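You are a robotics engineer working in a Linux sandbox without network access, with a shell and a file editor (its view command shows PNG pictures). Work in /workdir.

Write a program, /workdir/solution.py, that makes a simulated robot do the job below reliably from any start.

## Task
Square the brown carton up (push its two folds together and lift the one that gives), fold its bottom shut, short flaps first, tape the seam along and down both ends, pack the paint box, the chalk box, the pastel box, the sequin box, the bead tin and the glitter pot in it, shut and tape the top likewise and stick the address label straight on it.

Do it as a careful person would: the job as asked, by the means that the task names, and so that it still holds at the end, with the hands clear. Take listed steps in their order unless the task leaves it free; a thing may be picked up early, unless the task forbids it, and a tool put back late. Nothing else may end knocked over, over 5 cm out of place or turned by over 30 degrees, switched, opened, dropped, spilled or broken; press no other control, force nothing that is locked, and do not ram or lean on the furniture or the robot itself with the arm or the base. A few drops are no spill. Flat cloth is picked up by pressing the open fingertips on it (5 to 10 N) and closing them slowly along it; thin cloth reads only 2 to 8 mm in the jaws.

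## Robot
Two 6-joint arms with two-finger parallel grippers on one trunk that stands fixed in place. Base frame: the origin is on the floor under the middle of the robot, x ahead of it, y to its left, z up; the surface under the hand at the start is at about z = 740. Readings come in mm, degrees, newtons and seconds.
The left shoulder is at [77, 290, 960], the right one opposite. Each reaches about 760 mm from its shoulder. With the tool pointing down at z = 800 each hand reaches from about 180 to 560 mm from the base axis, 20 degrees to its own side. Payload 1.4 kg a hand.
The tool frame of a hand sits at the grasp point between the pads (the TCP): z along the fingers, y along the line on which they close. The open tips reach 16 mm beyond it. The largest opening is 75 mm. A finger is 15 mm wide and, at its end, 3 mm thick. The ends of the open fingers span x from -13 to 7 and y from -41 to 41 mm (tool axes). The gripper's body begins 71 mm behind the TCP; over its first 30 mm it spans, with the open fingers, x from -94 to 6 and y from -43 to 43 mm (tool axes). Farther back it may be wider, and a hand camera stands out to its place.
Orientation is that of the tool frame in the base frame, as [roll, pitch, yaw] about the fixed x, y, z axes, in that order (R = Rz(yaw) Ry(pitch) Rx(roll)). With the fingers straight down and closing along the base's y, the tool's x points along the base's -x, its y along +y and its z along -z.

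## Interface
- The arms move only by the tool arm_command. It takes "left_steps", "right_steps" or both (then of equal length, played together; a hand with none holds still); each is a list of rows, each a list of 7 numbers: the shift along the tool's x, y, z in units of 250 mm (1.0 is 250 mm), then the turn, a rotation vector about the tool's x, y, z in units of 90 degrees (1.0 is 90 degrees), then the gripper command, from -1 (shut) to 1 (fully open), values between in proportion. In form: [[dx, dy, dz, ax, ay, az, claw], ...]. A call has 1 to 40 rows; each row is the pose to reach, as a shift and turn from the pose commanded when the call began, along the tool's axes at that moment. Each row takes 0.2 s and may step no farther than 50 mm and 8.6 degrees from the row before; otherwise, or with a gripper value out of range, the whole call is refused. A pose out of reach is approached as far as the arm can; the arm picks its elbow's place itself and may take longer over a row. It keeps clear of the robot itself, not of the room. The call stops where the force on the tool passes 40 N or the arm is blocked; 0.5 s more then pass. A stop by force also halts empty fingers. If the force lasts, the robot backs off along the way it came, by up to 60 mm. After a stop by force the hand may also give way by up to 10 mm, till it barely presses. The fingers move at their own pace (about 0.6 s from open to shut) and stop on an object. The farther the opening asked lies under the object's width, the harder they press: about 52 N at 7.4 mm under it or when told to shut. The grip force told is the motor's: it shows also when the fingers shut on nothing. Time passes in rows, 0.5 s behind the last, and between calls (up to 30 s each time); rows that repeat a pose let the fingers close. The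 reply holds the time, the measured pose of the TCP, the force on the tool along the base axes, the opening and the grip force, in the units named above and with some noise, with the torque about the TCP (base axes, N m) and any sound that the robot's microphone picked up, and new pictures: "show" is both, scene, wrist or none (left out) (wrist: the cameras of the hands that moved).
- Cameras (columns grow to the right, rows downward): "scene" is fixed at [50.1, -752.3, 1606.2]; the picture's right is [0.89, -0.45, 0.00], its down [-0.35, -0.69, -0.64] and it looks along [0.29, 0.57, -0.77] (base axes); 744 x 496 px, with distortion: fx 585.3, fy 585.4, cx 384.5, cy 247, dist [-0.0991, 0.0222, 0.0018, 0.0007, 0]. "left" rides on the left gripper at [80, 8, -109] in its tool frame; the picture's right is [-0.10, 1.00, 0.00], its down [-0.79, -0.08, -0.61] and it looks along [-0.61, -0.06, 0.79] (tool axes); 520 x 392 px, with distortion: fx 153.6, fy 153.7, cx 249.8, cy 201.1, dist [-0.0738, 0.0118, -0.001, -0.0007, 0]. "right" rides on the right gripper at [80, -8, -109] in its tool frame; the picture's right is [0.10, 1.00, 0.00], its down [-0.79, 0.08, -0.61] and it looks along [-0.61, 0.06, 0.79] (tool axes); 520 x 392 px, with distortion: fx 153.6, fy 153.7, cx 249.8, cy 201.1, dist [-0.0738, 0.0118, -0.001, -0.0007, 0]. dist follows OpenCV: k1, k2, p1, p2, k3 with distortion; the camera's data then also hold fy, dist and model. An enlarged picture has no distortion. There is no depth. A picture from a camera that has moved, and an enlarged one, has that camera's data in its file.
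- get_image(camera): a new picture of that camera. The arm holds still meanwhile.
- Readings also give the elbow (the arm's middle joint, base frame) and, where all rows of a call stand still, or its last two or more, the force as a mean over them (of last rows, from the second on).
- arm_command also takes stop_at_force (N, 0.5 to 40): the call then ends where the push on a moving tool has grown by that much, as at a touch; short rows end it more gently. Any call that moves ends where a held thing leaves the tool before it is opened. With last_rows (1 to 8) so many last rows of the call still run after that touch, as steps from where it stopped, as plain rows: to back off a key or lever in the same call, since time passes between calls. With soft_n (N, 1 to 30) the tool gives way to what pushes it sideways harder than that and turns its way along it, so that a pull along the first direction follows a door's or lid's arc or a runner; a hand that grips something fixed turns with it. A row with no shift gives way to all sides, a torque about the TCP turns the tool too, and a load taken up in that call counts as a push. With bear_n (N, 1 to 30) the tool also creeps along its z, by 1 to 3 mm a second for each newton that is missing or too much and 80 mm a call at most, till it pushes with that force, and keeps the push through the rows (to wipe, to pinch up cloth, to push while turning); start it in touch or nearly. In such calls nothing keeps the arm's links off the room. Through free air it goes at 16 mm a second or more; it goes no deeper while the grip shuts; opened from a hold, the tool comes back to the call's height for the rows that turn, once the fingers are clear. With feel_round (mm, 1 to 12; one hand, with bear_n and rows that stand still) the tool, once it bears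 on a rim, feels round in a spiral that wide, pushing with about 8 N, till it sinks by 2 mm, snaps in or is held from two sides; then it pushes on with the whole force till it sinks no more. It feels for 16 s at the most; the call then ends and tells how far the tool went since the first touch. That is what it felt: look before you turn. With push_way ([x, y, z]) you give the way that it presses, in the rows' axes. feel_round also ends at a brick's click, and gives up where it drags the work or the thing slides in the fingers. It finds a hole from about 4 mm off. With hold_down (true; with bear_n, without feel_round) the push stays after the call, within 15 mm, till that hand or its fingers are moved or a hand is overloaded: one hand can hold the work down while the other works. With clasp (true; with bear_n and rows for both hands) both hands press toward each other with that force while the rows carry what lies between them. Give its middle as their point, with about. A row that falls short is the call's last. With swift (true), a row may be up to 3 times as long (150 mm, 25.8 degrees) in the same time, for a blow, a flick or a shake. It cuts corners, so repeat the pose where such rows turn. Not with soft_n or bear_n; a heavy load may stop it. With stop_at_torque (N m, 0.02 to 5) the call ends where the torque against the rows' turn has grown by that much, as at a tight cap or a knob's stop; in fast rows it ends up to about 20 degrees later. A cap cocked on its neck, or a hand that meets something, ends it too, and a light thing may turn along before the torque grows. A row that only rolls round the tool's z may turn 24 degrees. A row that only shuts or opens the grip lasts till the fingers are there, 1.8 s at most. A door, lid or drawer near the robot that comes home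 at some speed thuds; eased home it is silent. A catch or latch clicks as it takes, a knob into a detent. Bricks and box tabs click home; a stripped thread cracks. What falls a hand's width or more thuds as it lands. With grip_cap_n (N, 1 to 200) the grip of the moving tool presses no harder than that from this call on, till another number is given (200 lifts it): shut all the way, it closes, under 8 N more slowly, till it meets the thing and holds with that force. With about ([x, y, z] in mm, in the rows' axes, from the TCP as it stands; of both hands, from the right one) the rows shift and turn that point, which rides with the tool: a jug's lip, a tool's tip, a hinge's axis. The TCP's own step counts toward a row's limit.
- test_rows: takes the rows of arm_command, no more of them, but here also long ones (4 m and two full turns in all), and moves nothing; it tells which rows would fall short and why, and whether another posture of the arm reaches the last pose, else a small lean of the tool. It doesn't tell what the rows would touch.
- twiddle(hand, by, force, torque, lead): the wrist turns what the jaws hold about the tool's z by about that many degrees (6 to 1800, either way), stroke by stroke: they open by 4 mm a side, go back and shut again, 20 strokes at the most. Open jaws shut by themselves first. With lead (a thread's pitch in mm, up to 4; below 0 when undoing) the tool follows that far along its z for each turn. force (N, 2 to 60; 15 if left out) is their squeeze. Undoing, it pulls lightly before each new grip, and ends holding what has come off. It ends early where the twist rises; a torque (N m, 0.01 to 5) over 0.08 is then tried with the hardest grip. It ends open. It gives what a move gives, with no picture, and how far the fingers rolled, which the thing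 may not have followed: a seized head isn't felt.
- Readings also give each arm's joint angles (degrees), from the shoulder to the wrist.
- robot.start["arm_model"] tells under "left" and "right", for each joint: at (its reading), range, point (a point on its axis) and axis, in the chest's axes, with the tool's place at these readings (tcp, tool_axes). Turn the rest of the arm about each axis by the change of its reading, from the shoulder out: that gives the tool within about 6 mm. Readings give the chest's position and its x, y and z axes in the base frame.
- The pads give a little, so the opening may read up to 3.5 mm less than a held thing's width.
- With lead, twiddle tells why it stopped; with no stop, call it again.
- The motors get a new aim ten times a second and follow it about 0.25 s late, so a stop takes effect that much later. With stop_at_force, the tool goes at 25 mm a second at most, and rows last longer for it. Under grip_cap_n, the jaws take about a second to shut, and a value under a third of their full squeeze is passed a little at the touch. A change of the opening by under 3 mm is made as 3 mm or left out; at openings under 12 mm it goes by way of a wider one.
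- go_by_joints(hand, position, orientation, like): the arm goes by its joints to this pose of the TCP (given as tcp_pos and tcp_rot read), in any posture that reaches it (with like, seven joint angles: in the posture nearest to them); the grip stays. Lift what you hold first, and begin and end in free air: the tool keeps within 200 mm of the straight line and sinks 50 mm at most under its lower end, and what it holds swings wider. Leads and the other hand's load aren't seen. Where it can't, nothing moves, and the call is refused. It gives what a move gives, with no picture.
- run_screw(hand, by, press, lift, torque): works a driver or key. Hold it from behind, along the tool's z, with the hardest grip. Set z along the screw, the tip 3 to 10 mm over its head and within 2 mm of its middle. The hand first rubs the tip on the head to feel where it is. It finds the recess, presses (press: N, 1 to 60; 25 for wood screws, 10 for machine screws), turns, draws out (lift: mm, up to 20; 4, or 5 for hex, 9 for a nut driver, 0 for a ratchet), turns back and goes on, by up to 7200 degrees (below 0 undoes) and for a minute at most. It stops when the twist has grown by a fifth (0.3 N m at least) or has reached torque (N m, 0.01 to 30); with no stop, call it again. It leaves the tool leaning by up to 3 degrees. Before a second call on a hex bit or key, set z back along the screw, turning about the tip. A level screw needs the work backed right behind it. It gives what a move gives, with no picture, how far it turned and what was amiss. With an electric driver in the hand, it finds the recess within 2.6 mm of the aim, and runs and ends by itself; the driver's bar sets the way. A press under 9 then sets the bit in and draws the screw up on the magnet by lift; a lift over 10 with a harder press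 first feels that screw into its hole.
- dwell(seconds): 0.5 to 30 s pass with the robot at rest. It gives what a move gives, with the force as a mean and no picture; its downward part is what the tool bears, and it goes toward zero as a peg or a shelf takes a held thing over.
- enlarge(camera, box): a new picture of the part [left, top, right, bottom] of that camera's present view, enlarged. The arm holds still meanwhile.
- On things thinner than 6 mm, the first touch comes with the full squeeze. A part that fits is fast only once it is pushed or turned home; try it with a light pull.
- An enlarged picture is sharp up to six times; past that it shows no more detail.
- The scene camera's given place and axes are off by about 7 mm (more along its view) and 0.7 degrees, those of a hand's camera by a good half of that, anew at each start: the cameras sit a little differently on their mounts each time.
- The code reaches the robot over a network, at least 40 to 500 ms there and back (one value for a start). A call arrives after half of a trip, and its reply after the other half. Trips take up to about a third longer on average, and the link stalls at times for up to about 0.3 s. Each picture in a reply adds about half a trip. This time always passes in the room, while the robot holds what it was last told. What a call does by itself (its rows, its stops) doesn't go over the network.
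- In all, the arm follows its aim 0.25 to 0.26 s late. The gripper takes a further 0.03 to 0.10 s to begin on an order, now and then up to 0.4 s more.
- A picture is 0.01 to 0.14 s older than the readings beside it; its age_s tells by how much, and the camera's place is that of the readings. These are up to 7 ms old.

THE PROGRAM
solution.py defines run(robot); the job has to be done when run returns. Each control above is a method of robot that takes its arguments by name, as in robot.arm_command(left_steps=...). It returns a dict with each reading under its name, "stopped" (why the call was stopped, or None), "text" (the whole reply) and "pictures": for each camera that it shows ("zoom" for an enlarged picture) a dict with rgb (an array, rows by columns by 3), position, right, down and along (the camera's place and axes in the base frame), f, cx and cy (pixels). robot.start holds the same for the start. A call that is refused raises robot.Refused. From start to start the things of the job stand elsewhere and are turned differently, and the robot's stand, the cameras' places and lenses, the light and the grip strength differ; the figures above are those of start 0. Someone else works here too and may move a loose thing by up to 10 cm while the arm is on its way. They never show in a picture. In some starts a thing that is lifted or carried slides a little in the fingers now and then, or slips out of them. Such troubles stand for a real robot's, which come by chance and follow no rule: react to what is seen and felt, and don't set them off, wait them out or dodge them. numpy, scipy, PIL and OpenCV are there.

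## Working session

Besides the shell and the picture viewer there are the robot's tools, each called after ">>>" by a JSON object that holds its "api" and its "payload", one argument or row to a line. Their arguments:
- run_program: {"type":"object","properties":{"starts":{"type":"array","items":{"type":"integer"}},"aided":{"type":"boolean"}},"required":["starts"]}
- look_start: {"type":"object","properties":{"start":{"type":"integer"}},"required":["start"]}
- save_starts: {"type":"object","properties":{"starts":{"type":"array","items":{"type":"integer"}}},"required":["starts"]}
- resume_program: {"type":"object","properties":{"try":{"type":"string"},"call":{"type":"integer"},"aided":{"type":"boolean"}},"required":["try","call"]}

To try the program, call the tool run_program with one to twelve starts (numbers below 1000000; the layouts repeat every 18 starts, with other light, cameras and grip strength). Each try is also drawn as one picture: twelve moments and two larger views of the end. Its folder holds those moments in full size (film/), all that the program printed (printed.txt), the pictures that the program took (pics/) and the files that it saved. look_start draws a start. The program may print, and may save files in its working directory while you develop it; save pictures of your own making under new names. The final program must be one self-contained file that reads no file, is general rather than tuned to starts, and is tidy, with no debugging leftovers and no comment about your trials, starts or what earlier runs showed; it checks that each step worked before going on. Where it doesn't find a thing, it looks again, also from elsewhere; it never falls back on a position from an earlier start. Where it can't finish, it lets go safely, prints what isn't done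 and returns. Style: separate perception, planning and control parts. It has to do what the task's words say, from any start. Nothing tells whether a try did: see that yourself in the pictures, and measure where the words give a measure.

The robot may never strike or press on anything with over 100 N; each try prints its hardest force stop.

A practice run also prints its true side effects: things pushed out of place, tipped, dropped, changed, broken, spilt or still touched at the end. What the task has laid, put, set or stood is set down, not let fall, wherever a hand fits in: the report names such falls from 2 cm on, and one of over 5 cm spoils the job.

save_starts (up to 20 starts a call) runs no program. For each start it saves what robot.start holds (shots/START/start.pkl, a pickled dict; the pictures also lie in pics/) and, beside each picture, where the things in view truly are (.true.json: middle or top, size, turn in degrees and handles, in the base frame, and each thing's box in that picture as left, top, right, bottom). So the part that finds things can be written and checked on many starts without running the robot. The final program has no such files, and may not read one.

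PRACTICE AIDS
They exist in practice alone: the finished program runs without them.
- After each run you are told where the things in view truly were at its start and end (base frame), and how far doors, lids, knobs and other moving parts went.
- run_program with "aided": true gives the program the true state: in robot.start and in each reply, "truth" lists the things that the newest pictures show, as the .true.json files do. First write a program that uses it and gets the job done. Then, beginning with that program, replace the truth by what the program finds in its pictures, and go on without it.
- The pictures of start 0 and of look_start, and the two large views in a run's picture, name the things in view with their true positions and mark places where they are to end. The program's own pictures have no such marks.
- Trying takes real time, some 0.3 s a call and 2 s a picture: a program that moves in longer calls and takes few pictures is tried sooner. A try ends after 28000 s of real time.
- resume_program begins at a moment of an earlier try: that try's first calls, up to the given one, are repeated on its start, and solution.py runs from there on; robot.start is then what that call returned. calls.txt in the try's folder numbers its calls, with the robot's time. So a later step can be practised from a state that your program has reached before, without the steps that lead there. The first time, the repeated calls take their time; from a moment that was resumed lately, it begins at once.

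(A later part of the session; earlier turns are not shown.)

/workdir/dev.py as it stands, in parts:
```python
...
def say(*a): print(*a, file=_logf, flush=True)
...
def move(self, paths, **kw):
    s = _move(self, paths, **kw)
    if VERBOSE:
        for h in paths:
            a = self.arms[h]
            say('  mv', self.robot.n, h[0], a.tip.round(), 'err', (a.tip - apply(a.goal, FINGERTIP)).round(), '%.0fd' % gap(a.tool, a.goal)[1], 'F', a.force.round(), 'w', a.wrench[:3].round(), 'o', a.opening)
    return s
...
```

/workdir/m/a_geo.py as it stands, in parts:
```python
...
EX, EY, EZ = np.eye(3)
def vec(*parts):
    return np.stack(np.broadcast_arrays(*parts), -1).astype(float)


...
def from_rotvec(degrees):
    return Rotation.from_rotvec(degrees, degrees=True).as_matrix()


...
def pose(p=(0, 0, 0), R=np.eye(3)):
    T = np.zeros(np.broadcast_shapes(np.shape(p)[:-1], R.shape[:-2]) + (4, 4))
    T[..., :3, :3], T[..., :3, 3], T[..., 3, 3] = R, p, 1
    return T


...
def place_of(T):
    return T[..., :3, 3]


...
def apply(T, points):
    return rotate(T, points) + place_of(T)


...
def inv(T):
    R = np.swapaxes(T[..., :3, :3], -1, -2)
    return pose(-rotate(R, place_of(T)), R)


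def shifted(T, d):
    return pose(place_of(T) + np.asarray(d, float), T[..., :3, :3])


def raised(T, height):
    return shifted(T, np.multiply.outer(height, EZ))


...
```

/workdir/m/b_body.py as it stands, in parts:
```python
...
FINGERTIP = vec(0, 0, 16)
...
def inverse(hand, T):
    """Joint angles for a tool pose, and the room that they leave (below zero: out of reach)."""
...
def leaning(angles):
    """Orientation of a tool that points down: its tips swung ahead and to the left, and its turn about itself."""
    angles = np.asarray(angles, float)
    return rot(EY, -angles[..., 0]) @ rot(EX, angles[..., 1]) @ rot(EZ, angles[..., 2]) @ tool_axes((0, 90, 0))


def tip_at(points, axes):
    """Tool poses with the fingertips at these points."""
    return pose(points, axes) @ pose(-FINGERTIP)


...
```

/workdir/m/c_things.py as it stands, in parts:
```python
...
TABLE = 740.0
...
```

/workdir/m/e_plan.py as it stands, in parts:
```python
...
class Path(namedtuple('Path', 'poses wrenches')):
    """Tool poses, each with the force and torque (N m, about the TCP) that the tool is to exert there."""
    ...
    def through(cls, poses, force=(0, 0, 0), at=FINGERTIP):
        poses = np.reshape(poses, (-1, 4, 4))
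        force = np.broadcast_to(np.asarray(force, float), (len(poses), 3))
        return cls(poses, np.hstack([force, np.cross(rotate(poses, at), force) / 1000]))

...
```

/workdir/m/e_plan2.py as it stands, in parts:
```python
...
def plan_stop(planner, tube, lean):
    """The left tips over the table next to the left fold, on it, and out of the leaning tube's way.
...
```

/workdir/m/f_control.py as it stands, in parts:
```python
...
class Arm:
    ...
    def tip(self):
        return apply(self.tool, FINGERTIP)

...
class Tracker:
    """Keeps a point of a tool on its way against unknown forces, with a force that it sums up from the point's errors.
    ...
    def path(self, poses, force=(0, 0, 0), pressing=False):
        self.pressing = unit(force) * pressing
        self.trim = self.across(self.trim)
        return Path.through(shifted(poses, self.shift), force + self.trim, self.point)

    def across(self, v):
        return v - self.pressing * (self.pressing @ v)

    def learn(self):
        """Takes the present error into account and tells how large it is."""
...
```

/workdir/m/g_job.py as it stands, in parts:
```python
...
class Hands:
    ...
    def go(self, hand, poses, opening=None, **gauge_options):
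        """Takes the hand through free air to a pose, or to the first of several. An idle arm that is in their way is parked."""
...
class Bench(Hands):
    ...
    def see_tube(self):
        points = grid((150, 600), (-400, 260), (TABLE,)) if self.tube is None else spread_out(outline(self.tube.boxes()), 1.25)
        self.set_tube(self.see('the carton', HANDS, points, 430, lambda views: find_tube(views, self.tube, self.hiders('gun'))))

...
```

>>> {"api": "resume_program", "payload": {
  "try": "068_start3",
  "call": 56,
  "aided": true
}}

```text
start 3: the program ran to its end; ended at 431 s after 180 calls; force stops 0; side effects: none; picture: runs/069_start3/film.png
truly, at the start (base frame, mm): paint box middle [536.0, 273.0, 754.0], turned 88.0 degrees; brown carton inside top [348.0, 63.0, 828.0], turned -82.0 degrees; chalk box middle [374.0, 247.0, 751.0], turned -2.0 degrees; pastel box middle [426.0, 363.0, 750.0], turned -40.0 degrees; sequin box middle [384.0, 454.0, 752.0], turned -22.0 degrees; bead tin middle [543.0, 376.0, 752.0], turned -118.0 degrees; glitter pot middle [692.0, 393.0, 756.0], turned -40.0 degrees; address label middle [711.0, -349.0, 815.0], turned -59.0 degrees; brown carton back bottom flap middle [323.0, -112.0, 752.0], turned to 0.0 degrees (shut 90.0, open 0.0); brown carton front bottom flap middle [299.0, 56.0, 742.0], turned to 0.0 degrees (shut 90.0, open 0.0); brown carton left bottom flap middle [298.0, 91.0, 749.0], turned to 0.0 degrees (shut 90.0, open 0.0); brown carton right bottom flap middle [332.0, -147.0, 745.0], turned to -0.0 degrees (shut 90.0, open 0.0); brown carton back wall middle [416.0, -99.0, 752.0], turned to 178.0 degrees (shut 90.0, open 0.0); brown carton left wall middle [387.0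, 104.0, 749.0], turned to 2.0 degrees (shut 90.0, open 0.0); brown carton back top flap middle [509.0, -86.0, 752.0], turned to 0.0 degrees (shut 90.0, open 0.0); brown carton front top flap middle [485.0, 82.0, 742.0], turned to 0.0 degrees (shut 90.0, open 0.0)
truly, at the end (base frame, mm): brown carton middle [384.0, 95.0, 742.0], turned -84.0 degrees; paint box middle [536.0, 273.0, 754.0], turned 88.0 degrees; brown carton inside top [340.0, 91.0, 828.0], turned -84.0 degrees; chalk box middle [371.0, 257.0, 751.0], turned -10.0 degrees; pastel box middle [426.0, 363.0, 750.0], turned -40.0 degrees; sequin box middle [384.0, 454.0, 752.0], turned -22.0 degrees; bead tin middle [543.0, 376.0, 752.0], turned -118.0 degrees; glitter pot middle [692.0, 393.0, 756.0], turned -40.0 degrees; address label middle [711.0, -349.0, 815.0], turned -59.0 degrees; brown carton left wall middle [381.0, 130.0, 749.0], turned to 2.0 degrees (shut 90.0, open 0.0); brown carton right wall middle [405.0, -109.0, 745.0], turned to 2.0 degrees (shut 90.0, open 0.0); red tape gun middle [434.0, -377.0, 769.0], turned 8.0 degrees; brown carton left bottom flap middle [291.0, 121.0, 749.0], turned to 0.1 degrees (shut 90.0, open 0.0); brown carton right bottom flap middle [316.0, -118.0, 745.0], turned to -0.1 degrees (shut 90.0, open 0.0); brown carton back wall middle [402.0, -74.0, 752.0], turned to 178.0 degrees (shut 90.0, open 0.0); brown carton left top flap middle [470.0, 139.0, 749.0], turned to 0.1 degrees (shut 90.0, open 0.0)
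truly, parts that move: brown carton back bottom flap turns from 90 (shut) to 0 (open) degrees: 0 at the start, 0 to 0.2 on the way, 0.2 at the end; brown carton front bottom flap turns from 90 (shut) to 0 (open) degrees: 0 at the start, 0 to 0.1 on the way, 0 at the end; brown carton left bottom flap turns from 90 (shut) to 0 (open) degrees: 0 at the start, 0 to 0.1 on the way, 0.1 at the end; brown carton right bottom flap turns from 90 (shut) to 0 (open) degrees: -0 at the start, -0.1 to -0 on the way, -0.1 at the end; brown carton back wall turns from 90 (shut) to 0 (open) degrees: 178 at the start, 172 to 178 on the way, 178 at the end; brown carton left wall turns from 90 (shut) to 0 (open) degrees: 2 at the start, 2 to 8 on the way, 2 at the end; brown carton back top flap turns from 90 (shut) to 0 (open) degrees: 0 at the start, 0 to 0.2 on the way, 0.2 at the end; brown carton front top flap turns from 90 (shut) to 0 (open) degrees: 0 at the start, 0 to 0 on the way, -0 at the end
```

```bash
cd /workdir; W=130 N=50 ./L | grep -v SEE | cut -c1-120
```

```text
runs/069_start3
CONFIG 30 14 4 15
 70 3 0 L [133 -5] R [-281 3] F [-4 0] rw [-199 5] 2.0 lw [41 9] 2.0 f [6 2] 
 73 8 0 L [132 -5] R [-278 5] F [-8 -1] rw [-199 6] 2.0 lw [42 9] 2.0 f [6 2] 
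 76 13 0 L [131 -5] R [-276 4] F [-12 -1] rw [-199 5] 2.0 lw [42 9] 2.0 f [6 2] 
 79 13 15 L [131 -5] R [-276 17] F [-11 -2] rw [-199 15] 2.0 lw [42 11] 2.0 f [6 6] 
 82 19 15 L [130 -4] R [-273 21] F [-18 0] rw [-199 18] 2.0 lw [42 12] 2.0 f [6 7] 
 85 25 15 L [128 -4] R [-271 21] F [-23 -0] rw [-199 18] 2.0 lw [42 12] 2.0 f [6 7] 
 88 30 15 L [127 -4] R [-268 22] F [-27 1] rw [-198 14] 8.0 lw [43 17] 8.0 f [6 2] 
CONFIG 14 14 4 15
 106 3 0 L [129 -5] R [-283 3] F [-4 2] rw [-203 5] 2.0 lw [37 9] 2.0 f [2 2] 
 109 8 0 L [128 -4] R [-282 3] F [-8 0] rw [-203 5] 2.0 lw [37 9] 2.0 f [2 2] 
 112 13 0 L [127 -4] R [-280 4] F [-12 -1] rw [-203 5] 2.0 lw [37 9] 2.0 f [2 2] 
 115 13 15 L [127 -4] R [-279 16] F [-13 -2] rw [-203 14] 2.0 lw [37 11] 2.0 f [2 5] 
 118 19 15 L [126 -4] R [-277 18] F [-17 -1] rw [-203 16] 2.0 lw [37 12] 2.0 f [2 6] 
 121 25 15 L [125 -4] R [-275 20] F [-24 -0] rw [-203 17] 2.0 lw [38 12] 2.0 f [3 6] 
 124 30 15 L [123 -4] R [-273 21] F [-28 -0] rw [-203 18] 2.0 lw [38 12] 2.0 f [3 6] 
CONFIG 30 32 6 15
 142 3 0 L [131 -4] R [-283 5] F [-5 -1] rw [-203 5] 2.0 lw [37 9] 2.0 f [3 2] 
 145 8 0 L [129 -5] R [-281 6] F [-8 0] rw [-203 5] 2.0 lw [38 9] 2.0 f [3 2] 
 148 13 0 L [128 -4] R [-280 6] F [-11 0] rw [-203 5] 2.0 lw [38 9] 2.0 f [3 2] 
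 151 13 15 L [128 -4] R [-279 19] F [-12 -2] rw [-203 14] 2.0 lw [38 11] 2.0 f [3 5] 
 154 19 15 L [127 -4] R [-277 23] F [-17 1] rw [-202 17] 2.0 lw [38 12] 2.0 f [3 6] 
 157 25 15 L [125 -4] R [-275 24] F [-24 -0] rw [-202 18] 2.0 lw [38 12] 2.0 f [3 7] 
 160 30 15 L [124 -4] R [-273 26] F [-27 1] rw [-202 19] 2.0 lw [38 12] 2.0 f [3 7] 
CONFIG 14 0 3 15
 178 3 0 L [128 -5] R [-285 4] F [-3 -0] lw [37 9] 2.0 f [1 2] 
 181 8 0 L [127 -4] R [-283 4] F [-9 1] lw [37 9] 2.0 f [1 2] 
 184 13 0 L [127 -4] R [-281 4] F [-13 -0] lw [37 9] 2.0 f [2 2] 
 187 13 15 L [127 -4] R [-281 15] F [-11 -1] lw [37 11] 2.0 f [1 5] 
 190 19 15 L [125 -4] R [-279 16] F [-18 -1] lw [38 11] 2.0 f [3 5] 
 193 25 15 L [124 -4] R [-276 18] F [-24 -1] lw [38 11] 2.0 f [2 6] 
 196 30 15 L [122 -4] R [-274 19] F [-29 -0] lw [38 12] 2.0 f [2 6] 
CONFIG 40 22 4 15
 214 3 0 L [128 -4] R [-287 4] F [-4 0] rw [-206 5] 2.0 lw [34 9] 2.0 f [-0 2] 
 217 8 0 L [127 -4] R [-285 4] F [-7 -1] rw [-206 5] 2.0 lw [34 9] 2.0 f [-0 2] 
 220 13 0 L [126 -4] R [-284 5] F [-12 0] rw [-206 5] 2.0 lw [35 9] 2.0 f [-0 2] 
 223 13 15 L [126 -4] R [-283 15] F [-12 -2] rw [-206 13] 2.0 lw [35 11] 2.0 f [-0 5] 
 226 19 15 L [125 -4] R [-281 20] F [-19 -1] rw [-206 16] 2.0 lw [35 12] 2.0 f [-0 6] 
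 229 25 15 L [123 -4] R [-279 22] F [-23 1] rw [-206 18] 2.0 lw [35 12] 2.0 f [-0 7] 
 232 30 15 L [122 -4] R [-277 22] F [-27 -0] rw [-206 17] 2.0 lw [35 12] 2.0 f [-0 6] 
== end call 236 t 430 real 248 views 10
```

```bash
cd /workdir; cat > exp/open2.py <<'E'
def experiment(job):
    R=job.rig.robot; right=job.arms['right']; left=job.arms['left']
    def sh():
        for c in ('right','left'):
            for k in R.get_image(camera=c).get('truth') or []:
                if k['name'] in ('brown carton right wall','brown carton left wall'): return k['now']
        return -1
    for z,turn in ((1,0),(7,0),(0,90)):
        job.see_tube()
        if job.tube.shear>12: say('opened'); break
        F=job.tube.frame; across=F[:3,1]; say('Z',z,turn)
        stop=plan_stop(job.planner,job.tube,30)
        pts=vec(0,-290+vec(-30,-14,0),(60,0,0)); P=F@tip_at(pts,leaning(vec(3,14,turn)))
        if inverse('right',P)[1].min()<4: P=F@tip_at(pts,leaning(vec(3,14,-turn)))
        job.go('left',stop[0],0); job.go('right',P[0],0)
        job.move({'left': raised(stop[1], 12), 'right': raised(P[1], 12)}, step=12)
        job.move({'left': Path.through(stop[1], -5 * EZ), 'right': Path.through(P[1], -4 * EZ)}, step=5, hold=2)
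        z0=right.tip[2]; P=raised(P,z0-TABLE)
        job.move({'left': Path.through(stop[1], -18 * EZ - 2 * across)}, step=5, hold=1)
        tk=Tracker(right)
        for _ in range(3): job.move({'right':tk.path(raised(P[1],z),np.zeros(3))},step=4,hold=1); tk.learn()
        base=shifted(raised(P[2],z),tk.shift*EZ)
        job.move({'right':Path.through(base,3*across)},step=3,hold=2)
        base=shifted(base,across*(across@place_of(right.tool-base))); y0=across@right.tip
        job.move({'right':Path.through(base,9*across)},step=3,hold=1)
        base=raised(base,20)
        def lean(T,d): return pose(apply(T,FINGERTIP),from_rotvec(d*F[:3,0])@T[:3,:3])@pose(-FINGERTIP)
        for dl in (0,8,-8):
            o=[]
            for dr in (0,-8,8):
                for f in (9,15,19,23,27,30):
                    job.move({'left': Path.through(lean(stop[1],dl), -18 * EZ - max(f - 6, f / 2) * across),'right':Path.through(lean(base,dr),f*across)},step=6,hold=1)
                    s=sh()
                    if s>3 and f>9: break
                    if s>3: job.move({'left': Path.through(lean(stop[1],dl), -18 * EZ),'right':Path.through(lean(base,dr),2*across)},step=6,hold=2)
                o.append('r%d: %s(%.0f)'%(14+dr,f if s>3 else '-',s))
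            say('  left',30-dl,*o,'R',(apply(inv(F),right.tip)-EZ*(z0-TABLE))[1:].round())
        job.move({'left':Path.through(stop[1],-10*EZ),'right':shifted(raised(base,-5),-25*across)},step=5)
        job.move({'left':stop[0],'right':P[0]},step=10)
E
R=68.3:2 U=2 ./mk exp/open2.py
```

```text
resume 068_start3 56
00:08:57
```

>>> {"api": "resume_program", "payload": {
  "try": "068_start3",
  "call": 56,
  "aided": true
}}

```text
start 3: the program ran to its end; ended at 420 s after 173 calls; force stops 1, the hardest at 40 N; side effects: none; picture: runs/070_start3/film.png
truly, at the start (base frame, mm): paint box middle [536.0, 273.0, 754.0], turned 88.0 degrees; brown carton inside top [348.0, 63.0, 828.0], turned -82.0 degrees; chalk box middle [374.0, 247.0, 751.0], turned -2.0 degrees; pastel box middle [426.0, 363.0, 750.0], turned -40.0 degrees; sequin box middle [384.0, 454.0, 752.0], turned -22.0 degrees; bead tin middle [543.0, 376.0, 752.0], turned -118.0 degrees; glitter pot middle [692.0, 393.0, 756.0], turned -40.0 degrees; address label middle [711.0, -349.0, 815.0], turned -59.0 degrees; brown carton back bottom flap middle [323.0, -112.0, 752.0], turned to 0.0 degrees (shut 90.0, open 0.0); brown carton front bottom flap middle [299.0, 56.0, 742.0], turned to 0.0 degrees (shut 90.0, open 0.0); brown carton left bottom flap middle [298.0, 91.0, 749.0], turned to 0.0 degrees (shut 90.0, open 0.0); brown carton right bottom flap middle [332.0, -147.0, 745.0], turned to -0.0 degrees (shut 90.0, open 0.0); brown carton back wall middle [416.0, -99.0, 752.0], turned to 178.0 degrees (shut 90.0, open 0.0); brown carton left wall middle [387.0, 104.0, 749.0], turned to 2.0 degrees (shut 90.0, open 0.0); brown carton back top flap middle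 [509.0, -86.0, 752.0], turned to 0.0 degrees (shut 90.0, open 0.0); brown carton front top flap middle [485.0, 82.0, 742.0], turned to 0.0 degrees (shut 90.0, open 0.0)
truly, at the end (base frame, mm): paint box middle [553.0, 347.0, 754.0], turned 69.0 degrees; brown carton inside top [345.0, 148.0, 828.0], turned -87.0 degrees; chalk box middle [379.0, 262.0, 759.0], turned 3.0 degrees; pastel box middle [426.0, 363.0, 750.0], turned -40.0 degrees; sequin box middle [384.0, 454.0, 752.0], turned -22.0 degrees; bead tin middle [559.0, 435.0, 752.0], turned -107.0 degrees; glitter pot middle [692.0, 393.0, 756.0], turned -40.0 degrees; address label middle [711.0, -349.0, 815.0], turned -59.0 degrees; brown carton left wall middle [388.0, 186.0, 749.0], turned to 2.0 degrees (shut 90.0, open 0.0); brown carton left bottom flap middle [298.0, 181.0, 749.0], turned to 0.0 degrees (shut 90.0, open 0.0); brown carton left top flap middle [478.0, 191.0, 749.0], turned to 0.0 degrees (shut 90.0, open 0.0); brown carton front bottom flap middle [296.0, 146.0, 742.0], turned to 0.1 degrees (shut 90.0, open 0.0); brown carton right wall middle [401.0, -54.0, 745.0], turned to 2.0 degrees (shut 90.0, open 0.0); brown carton front top flap middle [484.0, 156.0, 742.0], turned to 0.1 degrees (shut 90.0, open 0.0); brown carton back wall middle [399.0, -19.0, 752.0], turned to 178.0 degrees (shut 90.0, open 0.0); brown carton right top flap middle [491.0, -49.0, 745.0], turned to -0.0 degrees (shut 90.0, open 0.0)
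truly, parts that move: brown carton back bottom flap turns from 90 (shut) to 0 (open) degrees: 0 at the start, 0 to 0.1 on the way, 0.1 at the end; brown carton front bottom flap turns from 90 (shut) to 0 (open) degrees: 0 at the start, 0 to 0.1 on the way, 0.1 at the end; brown carton left bottom flap turns from 90 (shut) to 0 (open) degrees: 0 at the start, 0 to 0.1 on the way, 0 at the end; brown carton right bottom flap turns from 90 (shut) to 0 (open) degrees: -0 at the start, -0 to 0.1 on the way, 0.1 at the end; brown carton back wall turns from 90 (shut) to 0 (open) degrees: 178 at the start, 170.8 to 178 on the way, 178 at the end; brown carton left wall turns from 90 (shut) to 0 (open) degrees: 2 at the start, 2 to 9.2 on the way, 2 at the end; brown carton back top flap turns from 90 (shut) to 0 (open) degrees: 0 at the start, 0 to 0.1 on the way, 0.1 at the end; brown carton front top flap turns from 90 (shut) to 0 (open) degrees: 0 at the start, 0 to 0.1 on the way, 0.1 at the end
EXC ^^^^^^
  File "solution.py", line 1709, in move
    raise Trouble(f'a move was stopped: {stopped}')
<run_path>.Trouble: a move was stopped: stopped in row 5 (left hand): the force on the tool passed its limit at 40 N (the readings are from after the stop); the commanded pose is now the measured one
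```

```bash
cd /workdir; W=130 N=50 ./L | grep -v SEE | cut -c1-120
```

```text
runs/070_start3
Z 1 0
 left 30 r14: 30(9) r6: 15(9) r22: 15(9) R [-274 24]
 left 22 r14: 15(8) r6: 15(8) r22: 15(9) R [-275 24]
 left 38 r14: 15(8) r6: 15(8) r22: 15(9) R [-274 22]
Z 7 0
 left 30 r14: 15(8) r6: 15(8) r22: 15(8) R [-275 29]
 left 22 r14: 15(8) r6: 15(8) r22: 15(8) R [-275 29]
 left 38 r14: -(2) r6: -(2) r22: -(2) R [-156 82]
Z 0 90
 ! 229 arm_command stopped in row 5 (left hand): the force on the tool passed its limit at 40 N (the readings are from a
Traceback (most recent call last):
 File "solution.py", line 2522, in run
 if 'experiment' in globals(): experiment(job); checkpoint(job, 'x', k)
 ~~~~~~~~~~^^^^^
 File "solution.py", line 2565, in experiment
 job.move({'left': Path.through(lean(stop[1],dl), -18 * EZ - max(f - 6, f / 2) * across),'right':Path.through(lean(base,
 ~~~~~~~~^^^^^^^^^^^^^^^^^^^^^^^^^^^^^^^^^^^^^^^^^^^^^^^^^^^^^^^^^^^^^^^^^^^^^^^^^^^^^^^^^^^^^^^^^^^^^^^^^^^^^^^^^^^^^^^
 File "solution.py", line 1709, in move
 raise Trouble(f'a move was stopped: {stopped}')
<run_path>.Trouble: a move was stopped: stopped in row 5 (left hand): the force on the tool passed its limit at 40 N (th

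== end call 229 t 420 real 245 views 6
```

```bash
cd /workdir && wc -l m/*.py && cat mk L
```

```text
   165 m/a_geo.py
   156 m/b_body.py
   141 m/c_things.py
   519 m/d_see.py
   187 m/e_plan.py
   350 m/e_plan2.py
   161 m/f_control.py
   233 m/g_job.py
   509 m/h_job.py
  2421 total
#!/bin/bash
# ./mk [extra.py ...]   env: R=run:state  U=until  VB=1
cd /workdir; cat m/*.py dev.py "$@" > solution.py
[ -n "$U" ] && echo "UNTIL = $U" >> solution.py
[ -n "$VB" ] && echo "VERBOSE = True" >> solution.py
[ -n "$R" ] && python3 - "$R" <<'P'
import sys,pickle,zlib,base64,glob
t,k=sys.argv[1].split(':'); t,s=(t+'.*').split('.')[:2]; d=glob.glob(f'/workdir/runs/{int(t):03d}_start{s}')[0]
n,b=pickle.load(open(d+'/states.pkl','rb'))[k]
open('/workdir/solution.py','a').write('\nRESUME=(%d,%r)\n'%(n,base64.b64encode(zlib.compress(b)).decode()))
print('resume',d.split('/')[-1],n)
P
python3 -m py_compile solution.py; [ -n "$D" ] && { python3 dry2.py $D 2>&1 | cut -c1-200 | tail -${N:-12}; }; date +%T
#!/bin/bash
# ./L [pattern-to-start] : dev.txt of the last run(s)
cd /workdir; d=$(ls -d runs/* | tail -1); [ -n "$RUN" ] && d=$(ls -d runs/$RUN*|head -1); echo $d
if [ -n "$1" ]; then sed -n "/$1/,\$p" $d/dev.txt; else cat $d/dev.txt; fi | sed 's/\. / /g; s/\.\]/]/g; s/  */ /g; s/\[ /[/g' | cut -c1-${W:-170} | head -${N:-70}
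```

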